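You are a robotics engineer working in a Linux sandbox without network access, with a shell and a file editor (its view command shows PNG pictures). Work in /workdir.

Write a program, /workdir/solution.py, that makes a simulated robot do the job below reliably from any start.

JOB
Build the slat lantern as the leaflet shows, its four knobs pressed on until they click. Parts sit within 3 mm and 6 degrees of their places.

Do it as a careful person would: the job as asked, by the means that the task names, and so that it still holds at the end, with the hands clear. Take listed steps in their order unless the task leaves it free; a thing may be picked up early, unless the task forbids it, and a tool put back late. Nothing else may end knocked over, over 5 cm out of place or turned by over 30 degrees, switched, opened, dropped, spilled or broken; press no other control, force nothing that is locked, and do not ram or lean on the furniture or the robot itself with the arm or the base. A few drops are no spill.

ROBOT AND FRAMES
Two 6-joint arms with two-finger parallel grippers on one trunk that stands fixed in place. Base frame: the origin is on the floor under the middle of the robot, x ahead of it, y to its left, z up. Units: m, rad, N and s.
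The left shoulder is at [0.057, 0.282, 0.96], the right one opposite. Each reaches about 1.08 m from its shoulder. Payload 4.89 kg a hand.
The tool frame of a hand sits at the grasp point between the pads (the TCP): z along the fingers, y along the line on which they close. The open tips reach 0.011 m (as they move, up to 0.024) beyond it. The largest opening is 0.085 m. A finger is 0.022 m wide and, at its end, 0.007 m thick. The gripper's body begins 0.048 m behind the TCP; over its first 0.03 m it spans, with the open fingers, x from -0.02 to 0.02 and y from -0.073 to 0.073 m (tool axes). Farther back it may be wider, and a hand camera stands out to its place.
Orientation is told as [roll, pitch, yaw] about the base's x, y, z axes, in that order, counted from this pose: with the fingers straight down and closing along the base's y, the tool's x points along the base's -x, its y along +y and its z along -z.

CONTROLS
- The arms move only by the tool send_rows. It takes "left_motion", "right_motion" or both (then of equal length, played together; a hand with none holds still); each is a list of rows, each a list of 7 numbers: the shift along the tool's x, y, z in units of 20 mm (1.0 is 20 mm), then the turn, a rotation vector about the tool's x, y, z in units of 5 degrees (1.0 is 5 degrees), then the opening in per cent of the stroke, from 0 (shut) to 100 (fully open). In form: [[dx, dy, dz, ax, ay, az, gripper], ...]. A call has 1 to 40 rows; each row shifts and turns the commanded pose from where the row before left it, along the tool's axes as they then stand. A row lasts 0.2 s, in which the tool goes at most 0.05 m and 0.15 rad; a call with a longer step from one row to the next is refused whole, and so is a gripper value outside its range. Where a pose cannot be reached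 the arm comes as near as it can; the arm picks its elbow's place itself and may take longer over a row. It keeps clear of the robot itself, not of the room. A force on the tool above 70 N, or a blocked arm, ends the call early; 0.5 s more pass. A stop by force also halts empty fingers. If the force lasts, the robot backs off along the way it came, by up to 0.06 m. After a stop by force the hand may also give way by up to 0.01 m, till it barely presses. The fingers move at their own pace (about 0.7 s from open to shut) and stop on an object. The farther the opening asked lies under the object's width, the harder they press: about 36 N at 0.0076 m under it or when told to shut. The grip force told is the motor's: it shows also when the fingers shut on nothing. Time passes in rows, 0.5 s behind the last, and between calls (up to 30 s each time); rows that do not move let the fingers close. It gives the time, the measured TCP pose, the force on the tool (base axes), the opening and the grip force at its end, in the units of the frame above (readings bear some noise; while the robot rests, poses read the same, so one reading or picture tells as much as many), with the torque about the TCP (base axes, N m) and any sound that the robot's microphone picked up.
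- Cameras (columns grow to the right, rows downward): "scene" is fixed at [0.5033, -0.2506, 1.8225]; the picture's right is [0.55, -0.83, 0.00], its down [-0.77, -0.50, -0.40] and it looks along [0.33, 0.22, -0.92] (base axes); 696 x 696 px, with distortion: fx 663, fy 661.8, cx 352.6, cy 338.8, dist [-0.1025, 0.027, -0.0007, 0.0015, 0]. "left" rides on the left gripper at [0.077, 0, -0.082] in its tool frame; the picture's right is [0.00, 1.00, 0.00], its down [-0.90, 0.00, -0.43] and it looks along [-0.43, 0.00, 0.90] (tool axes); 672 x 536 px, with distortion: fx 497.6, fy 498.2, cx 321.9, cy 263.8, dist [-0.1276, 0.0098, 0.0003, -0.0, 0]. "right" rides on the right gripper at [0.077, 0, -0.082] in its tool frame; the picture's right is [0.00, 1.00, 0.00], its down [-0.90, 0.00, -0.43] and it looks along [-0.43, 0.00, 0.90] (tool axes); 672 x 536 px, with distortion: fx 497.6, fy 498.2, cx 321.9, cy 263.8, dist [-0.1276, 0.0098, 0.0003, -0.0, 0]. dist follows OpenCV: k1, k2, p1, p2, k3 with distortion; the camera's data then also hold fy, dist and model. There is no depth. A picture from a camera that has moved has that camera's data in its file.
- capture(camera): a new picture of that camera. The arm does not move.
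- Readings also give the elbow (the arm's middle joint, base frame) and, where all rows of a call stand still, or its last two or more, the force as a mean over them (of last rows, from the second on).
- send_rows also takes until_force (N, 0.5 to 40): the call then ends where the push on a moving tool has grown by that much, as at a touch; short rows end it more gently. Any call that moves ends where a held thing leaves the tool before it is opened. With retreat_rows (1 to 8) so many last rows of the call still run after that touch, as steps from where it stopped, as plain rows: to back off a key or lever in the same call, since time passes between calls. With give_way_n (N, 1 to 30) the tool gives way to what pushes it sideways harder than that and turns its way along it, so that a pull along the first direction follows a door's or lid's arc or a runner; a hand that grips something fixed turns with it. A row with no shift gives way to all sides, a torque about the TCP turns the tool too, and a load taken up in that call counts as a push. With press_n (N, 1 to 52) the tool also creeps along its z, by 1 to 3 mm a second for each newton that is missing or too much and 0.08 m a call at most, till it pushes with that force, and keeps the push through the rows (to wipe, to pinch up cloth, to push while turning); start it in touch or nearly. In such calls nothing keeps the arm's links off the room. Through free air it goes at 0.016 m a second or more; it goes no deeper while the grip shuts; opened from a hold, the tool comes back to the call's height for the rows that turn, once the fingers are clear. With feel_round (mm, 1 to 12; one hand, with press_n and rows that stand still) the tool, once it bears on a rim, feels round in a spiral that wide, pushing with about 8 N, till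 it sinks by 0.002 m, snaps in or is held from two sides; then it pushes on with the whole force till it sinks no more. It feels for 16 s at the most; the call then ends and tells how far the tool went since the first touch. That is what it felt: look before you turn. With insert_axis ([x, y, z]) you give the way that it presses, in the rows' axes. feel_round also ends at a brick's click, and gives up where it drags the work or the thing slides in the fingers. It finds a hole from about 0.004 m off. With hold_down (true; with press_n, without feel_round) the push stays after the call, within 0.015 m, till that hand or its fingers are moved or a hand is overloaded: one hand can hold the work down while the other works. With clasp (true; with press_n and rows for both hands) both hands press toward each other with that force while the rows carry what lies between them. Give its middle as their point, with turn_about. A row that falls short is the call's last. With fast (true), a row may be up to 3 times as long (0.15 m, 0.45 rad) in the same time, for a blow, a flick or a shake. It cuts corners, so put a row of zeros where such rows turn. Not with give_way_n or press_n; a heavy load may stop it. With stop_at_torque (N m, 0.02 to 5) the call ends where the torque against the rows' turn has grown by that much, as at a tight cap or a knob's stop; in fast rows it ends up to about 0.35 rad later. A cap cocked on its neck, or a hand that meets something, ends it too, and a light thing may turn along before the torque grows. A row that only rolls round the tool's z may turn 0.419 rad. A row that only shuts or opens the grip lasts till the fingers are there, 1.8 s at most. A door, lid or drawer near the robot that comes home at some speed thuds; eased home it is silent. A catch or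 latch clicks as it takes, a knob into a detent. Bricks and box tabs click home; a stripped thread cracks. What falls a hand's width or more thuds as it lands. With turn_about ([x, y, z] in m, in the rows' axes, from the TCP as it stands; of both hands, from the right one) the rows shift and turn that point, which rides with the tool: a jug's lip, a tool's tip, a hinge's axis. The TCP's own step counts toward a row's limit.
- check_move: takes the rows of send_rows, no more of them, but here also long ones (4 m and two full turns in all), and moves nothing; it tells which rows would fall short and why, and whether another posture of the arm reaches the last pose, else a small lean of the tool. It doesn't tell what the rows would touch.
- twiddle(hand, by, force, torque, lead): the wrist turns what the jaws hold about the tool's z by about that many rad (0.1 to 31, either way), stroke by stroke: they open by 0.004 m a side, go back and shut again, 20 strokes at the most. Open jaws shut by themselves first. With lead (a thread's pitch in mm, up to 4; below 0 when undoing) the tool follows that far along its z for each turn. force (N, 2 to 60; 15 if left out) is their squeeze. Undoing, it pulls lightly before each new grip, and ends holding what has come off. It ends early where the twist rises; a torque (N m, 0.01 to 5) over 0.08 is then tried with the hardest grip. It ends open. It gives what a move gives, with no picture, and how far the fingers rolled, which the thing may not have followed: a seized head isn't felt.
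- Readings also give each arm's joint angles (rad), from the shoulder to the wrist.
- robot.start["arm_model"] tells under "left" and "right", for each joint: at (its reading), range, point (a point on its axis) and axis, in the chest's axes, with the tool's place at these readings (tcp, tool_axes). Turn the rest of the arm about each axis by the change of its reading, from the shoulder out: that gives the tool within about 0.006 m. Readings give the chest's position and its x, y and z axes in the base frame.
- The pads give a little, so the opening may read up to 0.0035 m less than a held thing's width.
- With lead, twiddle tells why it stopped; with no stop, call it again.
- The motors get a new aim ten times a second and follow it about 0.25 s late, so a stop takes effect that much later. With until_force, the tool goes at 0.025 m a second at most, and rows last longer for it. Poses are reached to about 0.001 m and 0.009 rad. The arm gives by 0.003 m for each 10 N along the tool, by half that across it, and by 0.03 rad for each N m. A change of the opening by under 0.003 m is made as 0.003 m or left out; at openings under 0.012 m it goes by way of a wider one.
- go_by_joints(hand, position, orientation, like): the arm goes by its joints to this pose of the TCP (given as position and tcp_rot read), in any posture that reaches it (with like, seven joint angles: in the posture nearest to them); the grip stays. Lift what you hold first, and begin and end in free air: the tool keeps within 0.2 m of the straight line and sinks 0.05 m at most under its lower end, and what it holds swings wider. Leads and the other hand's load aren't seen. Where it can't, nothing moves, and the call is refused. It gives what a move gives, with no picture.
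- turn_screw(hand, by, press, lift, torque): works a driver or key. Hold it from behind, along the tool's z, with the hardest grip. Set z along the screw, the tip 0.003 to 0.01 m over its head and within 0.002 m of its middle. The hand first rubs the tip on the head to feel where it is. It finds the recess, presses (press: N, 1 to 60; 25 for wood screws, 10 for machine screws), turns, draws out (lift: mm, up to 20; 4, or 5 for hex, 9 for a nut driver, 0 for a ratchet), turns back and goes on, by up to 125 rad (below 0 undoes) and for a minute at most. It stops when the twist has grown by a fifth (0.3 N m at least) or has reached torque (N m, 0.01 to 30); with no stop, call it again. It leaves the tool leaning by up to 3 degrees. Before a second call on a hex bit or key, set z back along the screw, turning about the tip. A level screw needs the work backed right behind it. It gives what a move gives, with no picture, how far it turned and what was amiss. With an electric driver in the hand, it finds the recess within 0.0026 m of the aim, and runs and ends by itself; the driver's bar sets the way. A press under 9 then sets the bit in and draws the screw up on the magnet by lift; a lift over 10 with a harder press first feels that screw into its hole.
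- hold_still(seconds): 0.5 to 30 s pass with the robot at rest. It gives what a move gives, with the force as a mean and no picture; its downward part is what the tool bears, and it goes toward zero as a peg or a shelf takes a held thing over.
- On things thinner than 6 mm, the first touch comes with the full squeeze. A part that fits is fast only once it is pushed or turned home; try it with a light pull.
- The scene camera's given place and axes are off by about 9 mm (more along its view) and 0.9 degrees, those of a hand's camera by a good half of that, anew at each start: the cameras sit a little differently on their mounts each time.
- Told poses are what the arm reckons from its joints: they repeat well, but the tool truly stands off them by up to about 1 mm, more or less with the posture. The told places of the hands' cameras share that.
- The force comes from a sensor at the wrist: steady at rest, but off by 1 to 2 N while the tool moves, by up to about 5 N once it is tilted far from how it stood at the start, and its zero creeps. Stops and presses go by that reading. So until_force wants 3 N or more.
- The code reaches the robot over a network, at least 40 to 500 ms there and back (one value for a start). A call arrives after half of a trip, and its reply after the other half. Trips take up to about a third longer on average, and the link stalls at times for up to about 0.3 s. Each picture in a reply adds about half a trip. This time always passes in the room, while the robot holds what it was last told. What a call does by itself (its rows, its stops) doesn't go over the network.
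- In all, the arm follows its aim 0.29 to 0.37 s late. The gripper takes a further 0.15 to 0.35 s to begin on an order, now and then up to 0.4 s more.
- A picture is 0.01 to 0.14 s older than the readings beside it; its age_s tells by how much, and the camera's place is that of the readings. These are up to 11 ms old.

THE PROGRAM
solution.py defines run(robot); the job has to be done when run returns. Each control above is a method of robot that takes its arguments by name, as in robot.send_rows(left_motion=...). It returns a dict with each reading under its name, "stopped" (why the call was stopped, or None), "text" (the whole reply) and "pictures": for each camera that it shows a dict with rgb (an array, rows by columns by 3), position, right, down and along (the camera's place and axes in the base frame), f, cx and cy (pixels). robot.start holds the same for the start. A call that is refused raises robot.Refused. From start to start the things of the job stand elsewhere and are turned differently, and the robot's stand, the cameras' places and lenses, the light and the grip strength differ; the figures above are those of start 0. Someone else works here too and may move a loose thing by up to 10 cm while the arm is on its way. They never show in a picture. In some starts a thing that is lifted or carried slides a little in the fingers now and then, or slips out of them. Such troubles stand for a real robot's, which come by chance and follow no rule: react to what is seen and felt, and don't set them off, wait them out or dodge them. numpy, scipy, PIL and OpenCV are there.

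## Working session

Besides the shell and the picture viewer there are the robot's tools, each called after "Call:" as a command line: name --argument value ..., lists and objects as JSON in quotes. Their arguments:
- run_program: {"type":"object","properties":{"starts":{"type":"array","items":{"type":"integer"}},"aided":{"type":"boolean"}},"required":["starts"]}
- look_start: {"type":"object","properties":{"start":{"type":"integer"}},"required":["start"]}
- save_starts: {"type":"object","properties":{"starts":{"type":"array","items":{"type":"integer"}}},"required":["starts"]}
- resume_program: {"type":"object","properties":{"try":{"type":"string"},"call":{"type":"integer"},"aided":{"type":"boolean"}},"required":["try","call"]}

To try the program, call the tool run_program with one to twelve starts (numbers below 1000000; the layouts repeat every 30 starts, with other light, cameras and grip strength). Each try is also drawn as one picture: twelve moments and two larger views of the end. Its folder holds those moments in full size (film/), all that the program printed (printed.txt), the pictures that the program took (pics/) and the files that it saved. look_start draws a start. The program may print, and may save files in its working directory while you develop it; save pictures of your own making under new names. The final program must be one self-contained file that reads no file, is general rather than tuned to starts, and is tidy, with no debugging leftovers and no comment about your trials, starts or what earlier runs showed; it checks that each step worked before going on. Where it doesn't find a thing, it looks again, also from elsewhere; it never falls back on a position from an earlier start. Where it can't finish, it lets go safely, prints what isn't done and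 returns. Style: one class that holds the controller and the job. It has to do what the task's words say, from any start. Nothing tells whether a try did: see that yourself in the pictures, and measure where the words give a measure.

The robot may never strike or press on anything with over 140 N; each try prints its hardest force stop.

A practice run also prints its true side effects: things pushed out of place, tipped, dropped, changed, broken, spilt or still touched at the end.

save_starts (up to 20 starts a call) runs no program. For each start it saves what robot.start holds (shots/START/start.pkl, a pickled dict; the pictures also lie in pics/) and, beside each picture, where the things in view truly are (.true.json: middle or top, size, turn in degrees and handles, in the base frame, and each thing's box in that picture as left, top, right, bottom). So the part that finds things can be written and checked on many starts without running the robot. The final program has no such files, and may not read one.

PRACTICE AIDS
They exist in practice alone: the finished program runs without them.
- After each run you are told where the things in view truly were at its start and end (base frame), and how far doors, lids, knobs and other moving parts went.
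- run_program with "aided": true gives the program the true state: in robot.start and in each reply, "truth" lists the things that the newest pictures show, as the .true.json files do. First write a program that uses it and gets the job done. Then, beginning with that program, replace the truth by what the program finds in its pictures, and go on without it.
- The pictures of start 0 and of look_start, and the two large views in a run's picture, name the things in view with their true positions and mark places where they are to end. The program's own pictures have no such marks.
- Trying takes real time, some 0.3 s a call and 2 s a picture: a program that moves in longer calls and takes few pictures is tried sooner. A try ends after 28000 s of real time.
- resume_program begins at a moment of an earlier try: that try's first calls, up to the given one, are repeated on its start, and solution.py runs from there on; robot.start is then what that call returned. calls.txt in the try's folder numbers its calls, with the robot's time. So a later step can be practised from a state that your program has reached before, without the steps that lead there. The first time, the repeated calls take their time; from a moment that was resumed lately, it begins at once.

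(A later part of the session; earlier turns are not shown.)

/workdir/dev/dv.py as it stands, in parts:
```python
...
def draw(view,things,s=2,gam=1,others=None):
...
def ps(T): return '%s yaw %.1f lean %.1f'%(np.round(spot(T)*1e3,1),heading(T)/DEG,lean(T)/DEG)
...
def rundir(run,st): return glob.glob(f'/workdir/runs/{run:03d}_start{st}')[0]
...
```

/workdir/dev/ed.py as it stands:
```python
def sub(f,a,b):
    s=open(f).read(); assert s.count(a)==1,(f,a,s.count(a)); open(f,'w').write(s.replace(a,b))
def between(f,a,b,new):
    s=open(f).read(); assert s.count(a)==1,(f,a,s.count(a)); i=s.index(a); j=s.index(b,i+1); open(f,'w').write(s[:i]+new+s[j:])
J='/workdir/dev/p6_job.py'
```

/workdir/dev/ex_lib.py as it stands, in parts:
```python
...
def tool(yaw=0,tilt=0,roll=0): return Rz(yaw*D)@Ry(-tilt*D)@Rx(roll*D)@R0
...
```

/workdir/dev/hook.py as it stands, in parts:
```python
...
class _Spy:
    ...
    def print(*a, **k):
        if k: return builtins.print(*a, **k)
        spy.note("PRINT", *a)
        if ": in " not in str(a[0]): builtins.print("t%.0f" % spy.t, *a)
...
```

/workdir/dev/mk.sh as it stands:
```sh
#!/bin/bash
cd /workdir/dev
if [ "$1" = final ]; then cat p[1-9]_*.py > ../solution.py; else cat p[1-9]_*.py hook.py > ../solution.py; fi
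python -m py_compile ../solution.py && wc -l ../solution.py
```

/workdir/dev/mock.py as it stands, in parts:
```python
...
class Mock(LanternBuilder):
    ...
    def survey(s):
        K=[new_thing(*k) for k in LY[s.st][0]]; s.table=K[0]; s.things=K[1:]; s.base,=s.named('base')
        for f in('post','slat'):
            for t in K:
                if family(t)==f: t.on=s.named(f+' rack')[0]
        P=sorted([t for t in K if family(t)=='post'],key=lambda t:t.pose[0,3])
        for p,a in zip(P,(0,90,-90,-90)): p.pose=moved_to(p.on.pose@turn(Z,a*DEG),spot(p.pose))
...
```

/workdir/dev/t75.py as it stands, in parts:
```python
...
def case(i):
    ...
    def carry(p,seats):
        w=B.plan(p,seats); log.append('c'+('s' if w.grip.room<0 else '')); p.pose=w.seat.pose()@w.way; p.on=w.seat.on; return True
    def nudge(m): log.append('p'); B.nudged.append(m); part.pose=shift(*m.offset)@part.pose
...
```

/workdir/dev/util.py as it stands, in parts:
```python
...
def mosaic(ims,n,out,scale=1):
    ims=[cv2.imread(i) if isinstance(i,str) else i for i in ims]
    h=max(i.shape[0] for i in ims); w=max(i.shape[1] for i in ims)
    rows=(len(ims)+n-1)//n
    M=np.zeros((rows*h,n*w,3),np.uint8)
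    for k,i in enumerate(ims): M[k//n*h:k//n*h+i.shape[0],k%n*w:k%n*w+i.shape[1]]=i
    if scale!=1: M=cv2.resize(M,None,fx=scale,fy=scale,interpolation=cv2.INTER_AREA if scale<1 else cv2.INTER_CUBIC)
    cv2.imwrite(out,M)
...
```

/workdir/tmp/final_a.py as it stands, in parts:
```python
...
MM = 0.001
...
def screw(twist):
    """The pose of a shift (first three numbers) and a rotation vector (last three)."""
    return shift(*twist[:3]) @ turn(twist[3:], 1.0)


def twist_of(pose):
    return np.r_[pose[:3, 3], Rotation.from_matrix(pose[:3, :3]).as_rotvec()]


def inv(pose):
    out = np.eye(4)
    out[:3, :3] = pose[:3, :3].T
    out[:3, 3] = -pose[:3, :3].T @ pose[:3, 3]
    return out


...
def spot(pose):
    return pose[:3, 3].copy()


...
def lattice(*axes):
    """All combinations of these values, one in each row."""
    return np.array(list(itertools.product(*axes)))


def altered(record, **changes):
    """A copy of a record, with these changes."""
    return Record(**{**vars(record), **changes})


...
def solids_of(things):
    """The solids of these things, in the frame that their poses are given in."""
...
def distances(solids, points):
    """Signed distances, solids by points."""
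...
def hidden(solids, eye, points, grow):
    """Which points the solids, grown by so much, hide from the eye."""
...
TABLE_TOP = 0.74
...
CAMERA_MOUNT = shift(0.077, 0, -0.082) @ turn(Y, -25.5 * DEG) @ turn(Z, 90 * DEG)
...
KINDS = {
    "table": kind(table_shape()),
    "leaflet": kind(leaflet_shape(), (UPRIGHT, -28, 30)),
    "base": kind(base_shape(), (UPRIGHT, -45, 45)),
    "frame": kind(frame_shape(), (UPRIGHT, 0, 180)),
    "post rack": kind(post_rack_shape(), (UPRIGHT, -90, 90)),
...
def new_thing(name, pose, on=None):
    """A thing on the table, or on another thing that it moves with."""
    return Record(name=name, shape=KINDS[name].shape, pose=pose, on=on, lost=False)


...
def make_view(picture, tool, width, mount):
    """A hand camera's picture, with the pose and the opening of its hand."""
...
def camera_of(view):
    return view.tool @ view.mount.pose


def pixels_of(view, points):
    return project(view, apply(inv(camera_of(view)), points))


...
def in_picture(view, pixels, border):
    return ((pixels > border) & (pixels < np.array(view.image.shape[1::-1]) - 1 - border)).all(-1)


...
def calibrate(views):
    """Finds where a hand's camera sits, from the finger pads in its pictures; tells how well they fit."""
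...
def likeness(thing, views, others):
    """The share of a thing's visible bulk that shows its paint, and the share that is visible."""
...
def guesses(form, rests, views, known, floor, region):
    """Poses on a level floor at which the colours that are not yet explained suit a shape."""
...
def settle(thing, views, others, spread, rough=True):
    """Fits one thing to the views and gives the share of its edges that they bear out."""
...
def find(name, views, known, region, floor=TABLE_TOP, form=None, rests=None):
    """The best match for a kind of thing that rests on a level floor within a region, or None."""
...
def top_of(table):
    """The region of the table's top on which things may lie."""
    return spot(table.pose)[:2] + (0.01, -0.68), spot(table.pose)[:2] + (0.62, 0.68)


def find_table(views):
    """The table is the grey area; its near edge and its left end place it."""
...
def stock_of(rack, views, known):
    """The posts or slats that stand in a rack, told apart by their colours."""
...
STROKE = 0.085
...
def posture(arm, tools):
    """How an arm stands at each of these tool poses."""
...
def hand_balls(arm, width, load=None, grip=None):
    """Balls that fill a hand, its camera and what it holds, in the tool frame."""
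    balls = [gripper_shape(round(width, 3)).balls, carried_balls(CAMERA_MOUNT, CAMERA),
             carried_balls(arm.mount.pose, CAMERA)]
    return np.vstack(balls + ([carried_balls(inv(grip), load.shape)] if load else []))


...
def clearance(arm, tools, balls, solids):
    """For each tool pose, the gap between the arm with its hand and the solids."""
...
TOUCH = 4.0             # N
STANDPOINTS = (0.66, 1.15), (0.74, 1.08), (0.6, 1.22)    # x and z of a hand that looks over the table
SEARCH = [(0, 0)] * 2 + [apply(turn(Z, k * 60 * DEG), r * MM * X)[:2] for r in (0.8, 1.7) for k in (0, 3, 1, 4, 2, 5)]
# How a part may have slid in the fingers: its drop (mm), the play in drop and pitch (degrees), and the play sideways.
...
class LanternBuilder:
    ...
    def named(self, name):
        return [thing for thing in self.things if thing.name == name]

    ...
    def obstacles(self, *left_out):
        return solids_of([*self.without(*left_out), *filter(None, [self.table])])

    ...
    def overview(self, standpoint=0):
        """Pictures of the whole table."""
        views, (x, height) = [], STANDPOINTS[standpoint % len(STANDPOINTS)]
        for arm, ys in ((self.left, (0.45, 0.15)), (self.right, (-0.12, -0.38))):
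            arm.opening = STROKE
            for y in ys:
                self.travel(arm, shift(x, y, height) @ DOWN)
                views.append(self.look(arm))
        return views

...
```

View /workdir/runs/035_start136/film.png

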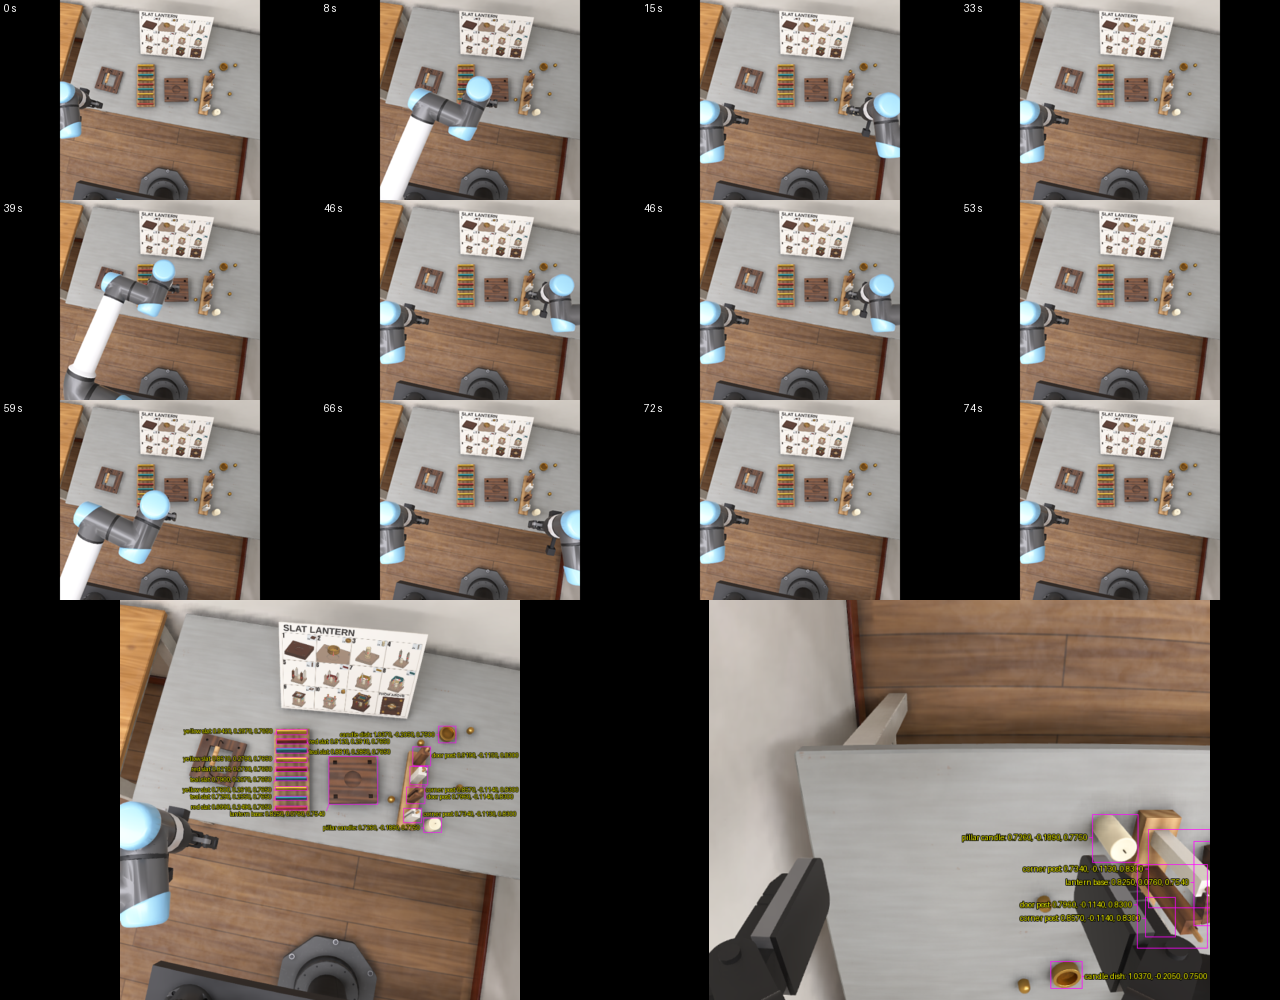

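```bash
cd /workdir/dev; sed -i 's/w.grip.room<0/w.grip.graze>0/' t75.py; cat ../runs/035_start136/pics/003_left.json | head -c 900; echo; cat t67.py; sed -n 1,20p p3_vision.py; sed -n 196,213p p3_vision.py; sed -n 20,60p dv.py
```

```text
{"position": [0.5837, 0.4492, 1.2312], "right": [-0.0016, 1.0, -0.0017], "down": [0.9018, 0.0021, 0.432], "along": [0.432, -0.0009, -0.9018], "f": 497.6, "cx": 321.9, "cy": 263.8, "fy": 498.2, "dist": [-0.1276, 0.0098, 0.0003, -0.0, 0], "model": "radial", "age_s": 0.03}
from dv import *
# survey regression on saved runs
bad=0
for d in sorted(os.path.dirname(f) for f in glob.glob('/workdir/runs/01[89]_start*/states.pkl')+glob.glob('/workdir/runs/026_start*/states.pkl'))[int(sys.argv[1])::2]:
    run,st=map(int,re.findall(r'\d+',d.split('/')[-1])); S=states(run,st)
    k=next(i for i,s in enumerate(S) if len(s['before'])>5); ref=state(run,st,k,'before')[1]
    V=[state(run,st,i,'before')[0] for i in range(4)]
    for v,i in zip(V,range(4)): v.mount=Record(pose=[s for s in S if s['cam']==S[i]['cam']][-1]['mount'])
    table=find_table(V); T=[]; miss=[]
    for name in ["leaflet", "slat rack", "base", "frame", "post rack", "dish", "candle"] + ["knob"] * 4:
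        t=find(name,V,T,top_of(table),rests=KINDS[name].rests[:1]); stock=stock_of(t,V,T) if t else []
        if t and len(stock)==len(blanks_in(name,UPRIGHT)): T+=[t,*stock]
        else: miss.append(name)
    err=[(t.name,round(1e3*min(norm(spot(t.pose)-spot(r.pose)) for r in ref if r.name==t.name))) for t in T]
    err=[e for e in err if e[1]>3]
    if miss or err: print(run,st,k,miss,err,flush=True)
print('done')


# ---------------------------------------------------------------- fitting shapes to pictures

GAMMA = 2.2
FAINT_EDGE = 2.5     # grey levels a pixel
EDGE_NOISE = 1.0     # pixels; neighbouring samples err alike


def make_view(picture, tool, width, mount):
    """A hand camera's picture, with the pose and the opening of its hand."""
    rgb = picture["rgb"].astype(np.float32)
    gripper = Record(shape=gripper_shape(round(width, 4)), pose=tool)
    return Record(rgb=rgb, image=cv2.GaussianBlur((rgb / 255) ** GAMMA, (0, 0), 0.6), edges=edge_field(rgb),
                  heed=np.ones(rgb.shape[:2], np.float32), upright_weight=1, paints=None,
                  focal=np.array([picture["f"], picture["fy"]]), centre=np.array([picture["cx"], picture["cy"]]),
                  dist=picture["dist"], tool=tool, mount=mount, gripper=gripper)


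def project(view, points):
def calibrate(views):
    """Finds where a hand's camera sits, from the finger pads in its pictures; tells how well they fit."""
    mount = views[0].mount
    pads = Record(shape=views[0].gripper.shape, pose=np.eye(4))
    in_tool = [altered(view, tool=np.eye(4), gripper=pads) for view in views]
    mount.spread = np.repeat([4 * MM, 0.6 * DEG], 3)
    best = 0, CAMERA_MOUNT
    for height in (0, 8, -8, 16, -16, 4, -4, 12, -12):
        mount.pose = shift(z=height * MM) @ CAMERA_MOUNT
        for spread in ((12, 12, 6), (3, 2, 5), (1, 1, 2)):
            align(job_for(pads, in_tool, [*spread, 0, 0, 0]))
            mount.pose, pads.pose = inv(pads.pose) @ mount.pose, np.eye(4)
        job, = fit([job_for(pads, in_tool, [0] * 6)], mount=mount, spans=(5, 4, 3, 2, 1.5))
        best = max(best, (job.support, mount.pose), key=lambda entry: entry[0])
        if best[0] > 0.95:
            break
    mount.pose = best[1]
    return best[0]
        for t in json.load(open(f))['things']:
            n={'lantern base':'base','candle dish':'dish','pillar candle':'candle'}.get(t['name'],t['name'])
            z=.766 if 'post' in n else .746 if 'slat' in n else .74
            out[n,tuple(t['centre'])]=new_thing(n,shift(*t['centre'][:2],z)@turn(Z,t['yaw']*DEG))
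    return list(out.values())
def survey(path):
    log=pickle.load(open(path,'rb')); V=[]
    for h in('left','right'):
        m=Record(); vs=[make_view(p,toolpose(r,h),r[h+'_grip_width'],m) for hh,tag,r,p in log if hh==h and tag=='survey']
        m.support=calibrate(vs); V+=vs
    return V
COL={'walnut':(40,60,110),'beech':(120,180,220),'white':(255,255,255),'brass':(0,170,220),'wax':(200,240,250),'red':(40,40,220),'yellow':(0,220,240),'teal':(170,150,0),'paper':(230,230,230),None:(90,90,90)}
def topmap(things,title='',S=330):
    im=np.full((int(.68*S),int(1.3*S),3),150,np.uint8)
    px=lambda p:np.c_[(0.65-p[:,1])*S,(1.24-p[:,0])*S].round().astype(np.int32)
    for t in things:
        if t.name=='table': cv2.polylines(im,[px(apply(t.pose,np.array([[0,-.7,0],[0,.7,0]])))],0,(0,0,0)); continue
        for P,h,r,c in zip(t.shape.solids.pose,t.shape.solids.half,t.shape.solids.round,t.shape.paints):
            C=np.array(list(itertools.product((-1,1),repeat=3)))*h if not r else np.array([(np.cos(a),np.sin(a),z) for a in np.arange(12)*np.pi/6 for z in(-1,1)])*h
            cv2.fillConvexPoly(im,cv2.convexHull(px(apply(t.pose@P,C))),COL[c])
    for s in(1,-1):
        for r,c in((.88,(255,0,0)),(.915,(0,130,0))): cv2.circle(im,tuple(px(np.array([[.06,.42*s,0]]))[0].tolist()),int(r*S),c,1)
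    cv2.putText(im,title,(4,16),0,.55,(0,0,0),2); cv2.rectangle(im,(0,0),im.shape[1::-1],(0,0,0))
    return im
import re
def rundir(run,st): return glob.glob(f'/workdir/runs/{run:03d}_start{st}')[0]
@functools.lru_cache(2)
def states(run,st): return pickle.load(open(rundir(run,st)+'/states.pkl','rb'))
def state(run,st,k,when='after'):
    s=states(run,st)[k]; p=dict(s['pic']); p['rgb']=cv2.imdecode(np.frombuffer(s['png'],np.uint8),1)
    v=make_view(p,s['tool'],s['width'],Record(pose=s['mount']))
    snap=s.get(when,s['before']); T=[new_thing(n,P) for n,P,_ in snap]
    for t,(n,P,i) in zip(T,snap): t.on=T[i] if i is not None else None
    return v,[t for t in T if t.name!='table']
def show(items,n=2,s=1,box=None,out='../tmp/a.png',gam=.8):
    ims=[]
    for run,st,k in items:
        v,T=state(run,st,k); im=draw(v,T,2,gam)
        if box: im=im[box[1]*2:box[3]*2,box[0]*2:box[2]*2].copy()
        cv2.putText(im,f'{st}#{k}',(5,30),0,1,(255,0,255),2); ims.append(im)
    mosaic(ims,n,out,s/2)
```

```bash
cd /workdir/dev; cat >> dv.py <<'EOF'
def picview(f,mount,width=.0851):
    p=json.load(open(f[:-3]+'json')); p['rgb']=cv2.imread(f)[:,:,::-1].copy()
    C=np.eye(4); C[:3]=np.c_[p['right'],p['down'],p['along'],p['position']]
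    return make_view(p,screw(twist_of(C))@inv(CAMERA_MOUNT),width,mount)
def overviews(run,st,n=4):
    M={h:Record() for h in('left','right')}
    V=[picview(f,M[f[:-4].split('_')[-1]]) for f in sorted(glob.glob(rundir(run,st)+'/pics/*.png'),key=lambda f:int(f.split('/')[-1].split('_')[0]))[3:3+n]]
    calibrate(V[:2]); calibrate(V[2:4]); return V
EOF
cat > t78.py <<'EOF'
from dv import *
V=overviews(35,136,12); table=find_table(V[:4]); T=[]
for name in ["leaflet", "slat rack", "base", "frame", "post rack", "dish", "candle"] + ["knob"] * 4:
    t=find(name,V[:4],T,top_of(table),rests=KINDS[name].rests[:1]); print(name,t and ps(t.pose))
    if t: T+=[t,*stock_of(t,V[:4],T)]
form=KINDS['knob'].shape
for k in (0,4,8):
    views=V[k:k+4]
    for pose in guesses(form,KINDS['knob'].rests[:1],views,T,TABLE_TOP,top_of(table)):
        t=new_thing('knob',pose); s=settle(t,views,T,(12,12,.5,0,0,9)); print(k,ps(pose),'->',ps(t.pose),s,likeness(t,views,T))
mosaic([draw(V[i],T,1,.85) for i in (1,2,3,5,6,7)],3,'../tmp/a.png',.9)
EOF
python t78.py
```

```text
leaflet [1047.   140.8  740. ] yaw 5.5 lean 0.0
slat rack [821.6 271.3 739.4] yaw 11.0 lean 0.0
base [825.6  75.1 740.3] yaw 11.3 lean 0.0
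frame [813.2 514.1 739.2] yaw -4.4 lean 0.0
post rack [ 827.9 -114.6  740.1] yaw -0.6 lean 0.0
dish [1040.8 -205.2  740.2] yaw 0.0 lean 0.0
candle [ 727.9 -189.6  739.9] yaw 0.0 lean 0.0
knob [ 867.1 -267.2  740.1] yaw 0.0 lean 0.0
knob [1067.8 -281.   740.2] yaw 0.0 lean 0.0
knob [787.8 -56.4 740.1] yaw 0.0 lean 0.0
knob None
4 [ 987.2 -126.7  740. ] yaw 0.0 lean 0.0 -> [ 991.2 -123.8  739.9] yaw 0.0 lean 0.0 0.935064935064935 (0.0, 0.0)
```

View /workdir/tmp/a.png

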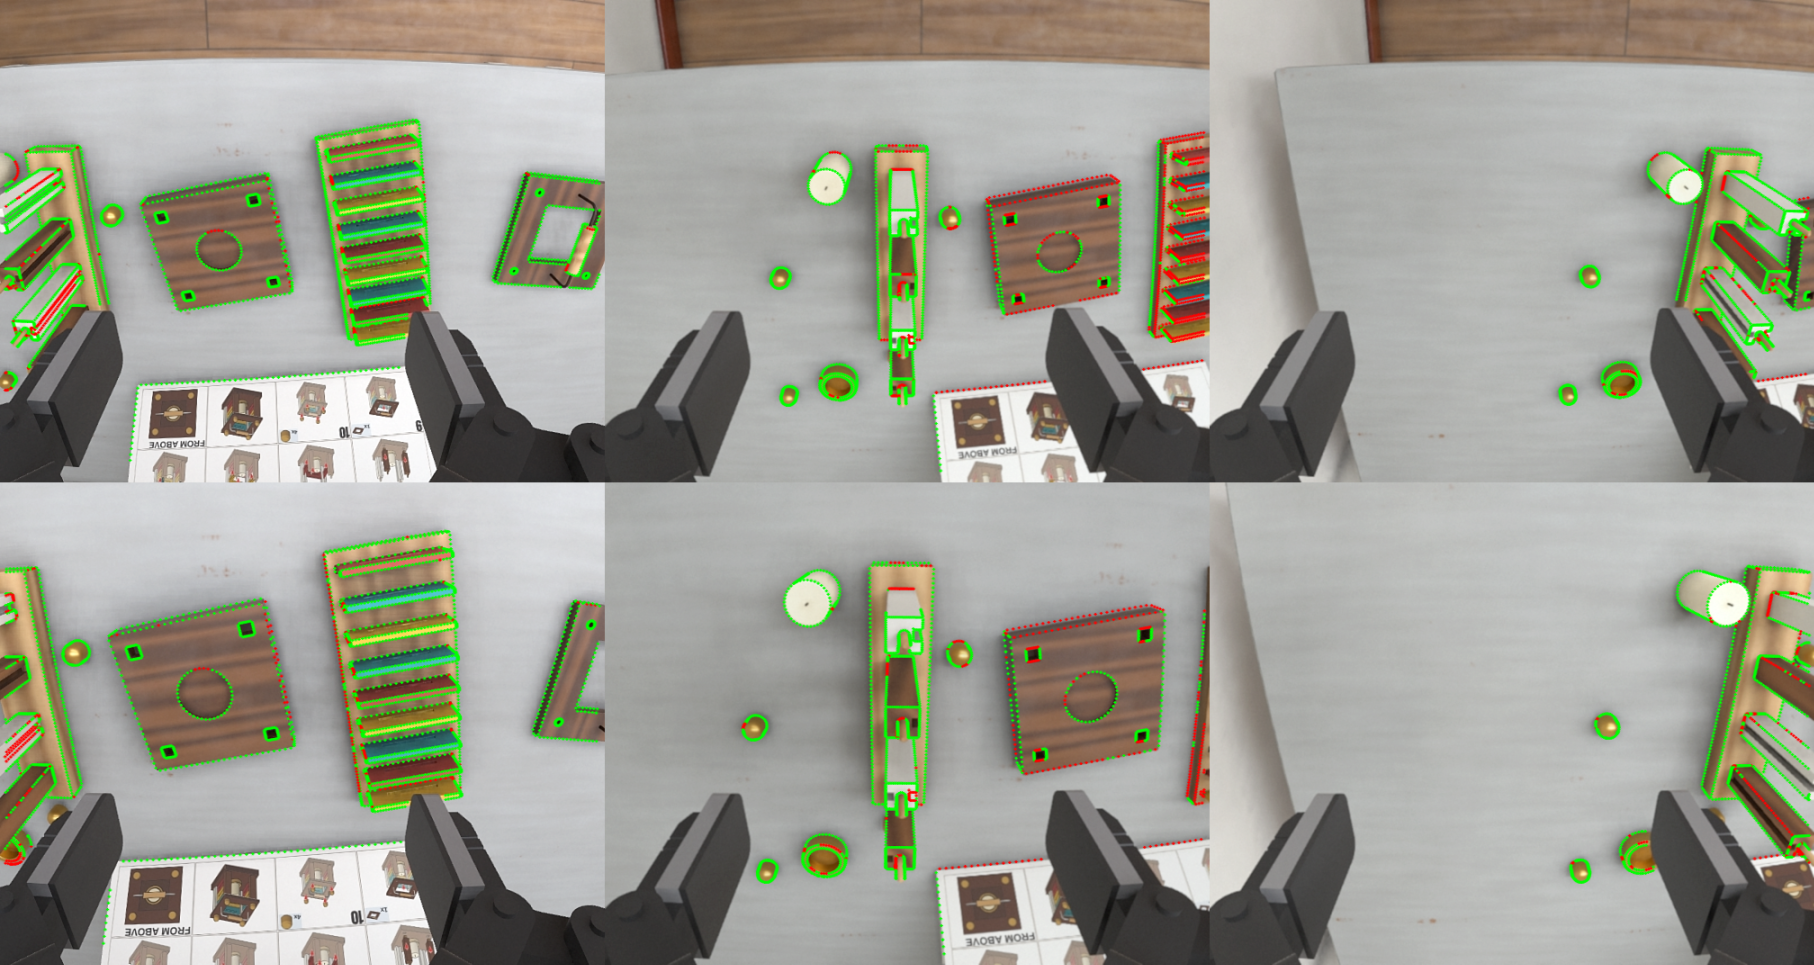

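```bash
cd /workdir/dev; cat > e30.py <<'EOF'
from ed import *
sub(J,'''STANDPOINTS = (0.66, 1.15), (0.74, 1.08), (0.6, 1.22)    # x and z of a hand that looks over the table
''','''# Where the hands look over the table: x, z, and the y of each picture by the left and by the right hand.
STANDPOINTS = [(0.66, 1.15, (0.45, 0.15), (-0.12, -0.38)), (0.78, 1.1, (0.35, 0.05), (-0.21, -0.42)),
               (0.72, 1.2, (0.52, 0.25), (-0.03, -0.29))]
''')
sub(J,'''        views, (x, height) = [], STANDPOINTS[standpoint % len(STANDPOINTS)]
        for arm, ys in ((self.left, (0.45, 0.15)), (self.right, (-0.12, -0.38))):
''','''        views, (x, height, *stations) = [], STANDPOINTS[standpoint % len(STANDPOINTS)]
        for arm, ys in zip(self.arms, stations):
''')
EOF
python e30.py; cat > t79.py <<'EOF'
from mock import *
p=json.load(open('../runs/035_start136/pics/003_left.json')); p['rgb']=np.zeros((536,672,3),np.uint8)
V0=make_view(p,np.eye(4),.085,None)
def one(st):
    m=Mock(st); m.survey(); m.look=lambda arm:altered(V0,tool=arm.tool,mount=arm.mount,gripper=Record(shape=V0.gripper.shape,pose=arm.tool),c=clearance(arm,[arm.tool],hand_balls(arm,.085),m.obstacles())[0],s=posture(arm,arm.tool[None]).stretch[0])
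    K=[t for t in m.things if t.name!='knob']; lo,hi=top_of(m.table)
    P=lattice(np.arange(lo[0]+.02,1.09,.012),np.arange(lo[1]+.1,hi[1]-.1,.012),[TABLE_TOP+.012]); P=P[distances(solids_of(K),P).min(0)>.025]
    P=P[(abs(P[:,1]-m.base.pose[1,3])<.5)&((P[:,0]<m.named('leaflet')[0].pose[0,3]-.03)|(abs(P[:,1]-m.named('leaflet')[0].pose[1,3])>.25))]
    Q=(P[:,None]+np.r_[np.eye(3),-np.eye(3)]*.008).reshape(-1,3); seen=np.zeros(len(P),bool); out=[]
    for k in range(len(STANDPOINTS)):
        V=m.overview(k); assert min(v.c for v in V)>.029 and max(v.s for v in V)<.78,[(v.c,v.s) for v in V]
        for v in V:
            ok=in_picture(v,pixels_of(v,Q),4); ok[ok]=~hidden(solids_of([v.gripper,*K]),spot(camera_of(v)),Q[ok],MM)
            seen|=ok.reshape(-1,6).sum(1)>=5
        out.append(int((~seen).sum()))
    return st,len(P),out,np.round(P[~seen][:3,:2],2).tolist()
if __name__=='__main__':
    from multiprocessing import Pool
    with Pool(2) as p:
        for r in p.map(one,range(30)): print(*r)
EOF
OMP_NUM_THREADS=1 timeout 500 python t79.py
```

```text
multiprocessing.pool.RemoteTraceback: 
"""
Traceback (most recent call last):
  File "/workdir/dev/t79.py", line 11, in one
    V=m.overview(k); assert min(v.c for v in V)>.029 and max(v.s for v in V)<.78,[(v.c,v.s) for v in V]
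                            ^^^^^^^^^^^^^^^^^^^^^^^^^^^^^^^^^^^^^^^^^^^^^^^^^^^^
AssertionError: [(np.float64(0.03), np.float64(0.7204810175807912)), (np.float64(0.03), np.float64(0.7959901665011906)), (np.float64(0.03), np.float64(0.7435600518838614)), (np.float64(0.03), np.float64(0.7175540861941737))]
"""

The above exception was the direct cause of the following exception:

Traceback (most recent call last):
  File "/workdir/dev/t79.py", line 20, in <module>
    for r in p.map(one,range(30)): print(*r)
             ~~~~~^^^^^^^^^^^^^^^
AssertionError: [(np.float64(0.03), np.float64(0.7204810175807912)), (np.float64(0.03), np.float64(0.7959901665011906)), (np.float64(0.03), np.float64(0.7435600518838614)), (np.float64(0.03), np.float64(0.7175540861941737))]
```

```bash
cd /workdir/dev; sed -i 's/(0.78, 1.1, (0.35/(0.76, 1.09, (0.35/' p6_job.py; sed -i 's/<.78,/<.79,/' t79.py; OMP_NUM_THREADS=1 timeout 500 python t79.py 2>&1 | tail -30
```

```text
    result = (True, func(*args, **kwds))
                    ~~~~^^^^^^^^^^^^^^^
    return list(map(*args))
  File "/workdir/dev/t79.py", line 11, in one
    V=m.overview(k); assert min(v.c for v in V)>.029 and max(v.s for v in V)<.79,[(v.c,v.s) for v in V]
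  File "/workdir/dev/p6_job.py", line 271, in overview
    self.travel(arm, shift(x, y, height) @ DOWN)
    ~~~~~~~~~~~^^^^^^^^^^^^^^^^^^^^^^^^^^^^^^^^^
  File "/workdir/dev/p6_job.py", line 128, in travel
    self.send(arm, [*itertools.chain(*legs), goal, goal])
    ~~~~~~~~~^^^^^^^^^^^^^^^^^^^^^^^^^^^^^^^^^^^^^^^^^^^^
  File "/workdir/dev/mock.py", line 23, in send
    st=posture(arm,T); assert st.stretch.max()<0.8085 and abs(st.roll).max()<2.95,(st.stretch.max(),st.roll)
                              ^^^^^^^^^^^^^^^^^^^^^^^^^^^^^^^^^^^^^^^^^^^^^^^^^^^
AssertionError: (np.float64(0.8130837737472062), array([-0.26, -0.22, -0.16, -0.09, -0.03,  0.04,  0.1 ,  0.17,  0.23,  0.3 ,  0.34,  0.36,  0.36,  0.36]))
"""

The above exception was the direct cause of the following exception:

Traceback (most recent call last):
  File "/workdir/dev/t79.py", line 20, in <module>
    for r in p.map(one,range(30)): print(*r)
             ~~~~~^^^^^^^^^^^^^^^
AssertionError: (np.float64(0.8130837737472062), array([-0.26, -0.22, -0.16, -0.09, -0.03,  0.04,  0.1 ,  0.17,  0.23,  0.3 ,  0.34,  0.36,  0.36,  0.36]))
```

```bash
cd /workdir/dev; sed -i 's/(0.72, 1.2, (0.52/(0.67, 1.2, (0.52/' p6_job.py; OMP_NUM_THREADS=1 timeout 500 python t79.py 2>&1 | tail -30 | cut -c1-120
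```

```text
0 1647 [3, 2, 2] [[0.89, 0.4], [0.89, 0.41]]
1 1881 [23, 2, 2] [[0.75, 0.49], [0.76, 0.47]]
2 1882 [19, 8, 7] [[1.01, -0.63], [1.02, -0.63], [1.04, -0.63]]
3 1805 [6, 1, 1] [[0.83, 0.45]]
4 1909 [24, 0, 0] []
5 1694 [2, 2, 2] [[0.76, 0.32], [0.76, 0.34]]
6 1815 [1, 1, 0] []
7 1707 [90, 43, 31] [[0.87, -0.6], [0.88, -0.6], [0.88, -0.59]]
8 1806 [9, 2, 2] [[0.81, 0.47], [0.81, 0.49]]
9 1809 [3, 0, 0] []
10 1712 [2, 2, 2] [[0.84, 0.39], [0.84, 0.4]]
11 1901 [17, 3, 2] [[0.93, 0.46], [0.94, 0.46]]
12 1659 [0, 0, 0] []
13 1769 [48, 22, 18] [[0.95, -0.48], [0.96, -0.48], [0.99, -0.62]]
14 1748 [0, 0, 0] []
15 1484 [28, 11, 9] [[0.83, -0.59], [0.84, -0.59], [0.84, -0.58]]
16 1719 [20, 0, 0] []
17 1637 [2, 1, 0] []
18 1683 [17, 0, 0] []
19 1825 [4, 1, 1] [[0.87, 0.4]]
20 2047 [2, 2, 1] [[0.87, 0.47]]
21 1722 [2, 1, 0] []
22 1800 [4, 1, 0] []
23 1777 [6, 3, 2] [[0.95, -0.59], [0.96, -0.59]]
24 1773 [3, 2, 2] [[0.8, 0.36], [0.8, 0.38]]
25 1741 [42, 21, 16] [[1.01, -0.61], [1.01, -0.6], [1.02, -0.61]]
26 1705 [20, 0, 0] []
27 1811 [16, 1, 1] [[1.08, -0.37]]
28 1843 [72, 32, 27] [[0.83, 0.31], [0.98, -0.6], [0.99, -0.62]]
29 1699 [2, 2, 2] [[0.84, 0.41], [0.84, 0.42]]
```

```bash
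cd /workdir/dev; cat > e31.py <<'EOF'
from ed import *
between(J,'''# Where the hands look over the table''','''SEARCH =''','''# How the hands look over the table: x, z, the opening, and the y of each picture by the left and by the right hand.
STANDPOINTS = [(0.66, 1.15, STROKE, (0.45, 0.15), (-0.12, -0.38)),
               (0.76, 1.09, 0.015, (0.35, 0.05), (-0.21, -0.42)),
               (0.67, 1.2, STROKE, (0.52, 0.25), (-0.03, -0.29))]
''')
sub(J,'''(x, height, *stations) = []''','''(x, height, opening, *stations) = []''')
sub(J,'''        for arm, ys in zip(self.arms, stations):
            arm.opening = STROKE
''','''        for arm, ys in zip(self.arms, stations):
            arm.opening = opening
''')
EOF
python e31.py; sed -i 's/shape=V0.gripper.shape/shape=gripper_shape(arm.opening)/' t79.py; OMP_NUM_THREADS=1 timeout 500 python t79.py 2>&1 | tail -30 | cut -c1-120 | grep -v "0\] \[\]"
```

```text
0 1647 [3, 2, 2] [[0.89, 0.4], [0.89, 0.41]]
1 1881 [23, 2, 2] [[0.75, 0.49], [0.76, 0.47]]
3 1805 [6, 1, 1] [[0.83, 0.45]]
5 1694 [2, 2, 2] [[0.76, 0.32], [0.76, 0.34]]
7 1707 [90, 15, 15] [[0.87, -0.6], [0.88, -0.6], [0.88, -0.59]]
8 1806 [9, 2, 2] [[0.81, 0.47], [0.81, 0.49]]
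10 1712 [2, 2, 2] [[0.84, 0.39], [0.84, 0.4]]
11 1901 [17, 3, 2] [[0.93, 0.46], [0.94, 0.46]]
13 1769 [48, 6, 6] [[0.95, -0.48], [0.96, -0.48], [1.06, -0.62]]
15 1484 [28, 4, 3] [[0.83, -0.59], [0.84, -0.59], [0.84, -0.58]]
19 1825 [4, 1, 1] [[0.87, 0.4]]
20 2047 [2, 1, 1] [[0.87, 0.47]]
23 1777 [6, 3, 2] [[0.95, -0.59], [0.96, -0.59]]
24 1773 [3, 2, 2] [[0.8, 0.36], [0.8, 0.38]]
25 1741 [42, 4, 4] [[1.02, -0.47], [1.04, -0.47], [1.08, -0.61]]
27 1811 [16, 3, 3] [[1.07, -0.38], [1.08, -0.38], [1.08, -0.37]]
28 1843 [72, 9, 9] [[0.83, 0.31], [0.99, -0.32], [1.06, -0.62]]
29 1699 [2, 2, 2] [[0.84, 0.41], [0.84, 0.42]]
```

```bash
cd /workdir/dev; awk 'length>120' p[1-6]_*.py; ./mk.sh final; (OMP_NUM_THREADS=1 nice python t75.py 0 40 > ../tmp/t75.txt 2>&1 &)
```

```text
2284 ../solution.py
```

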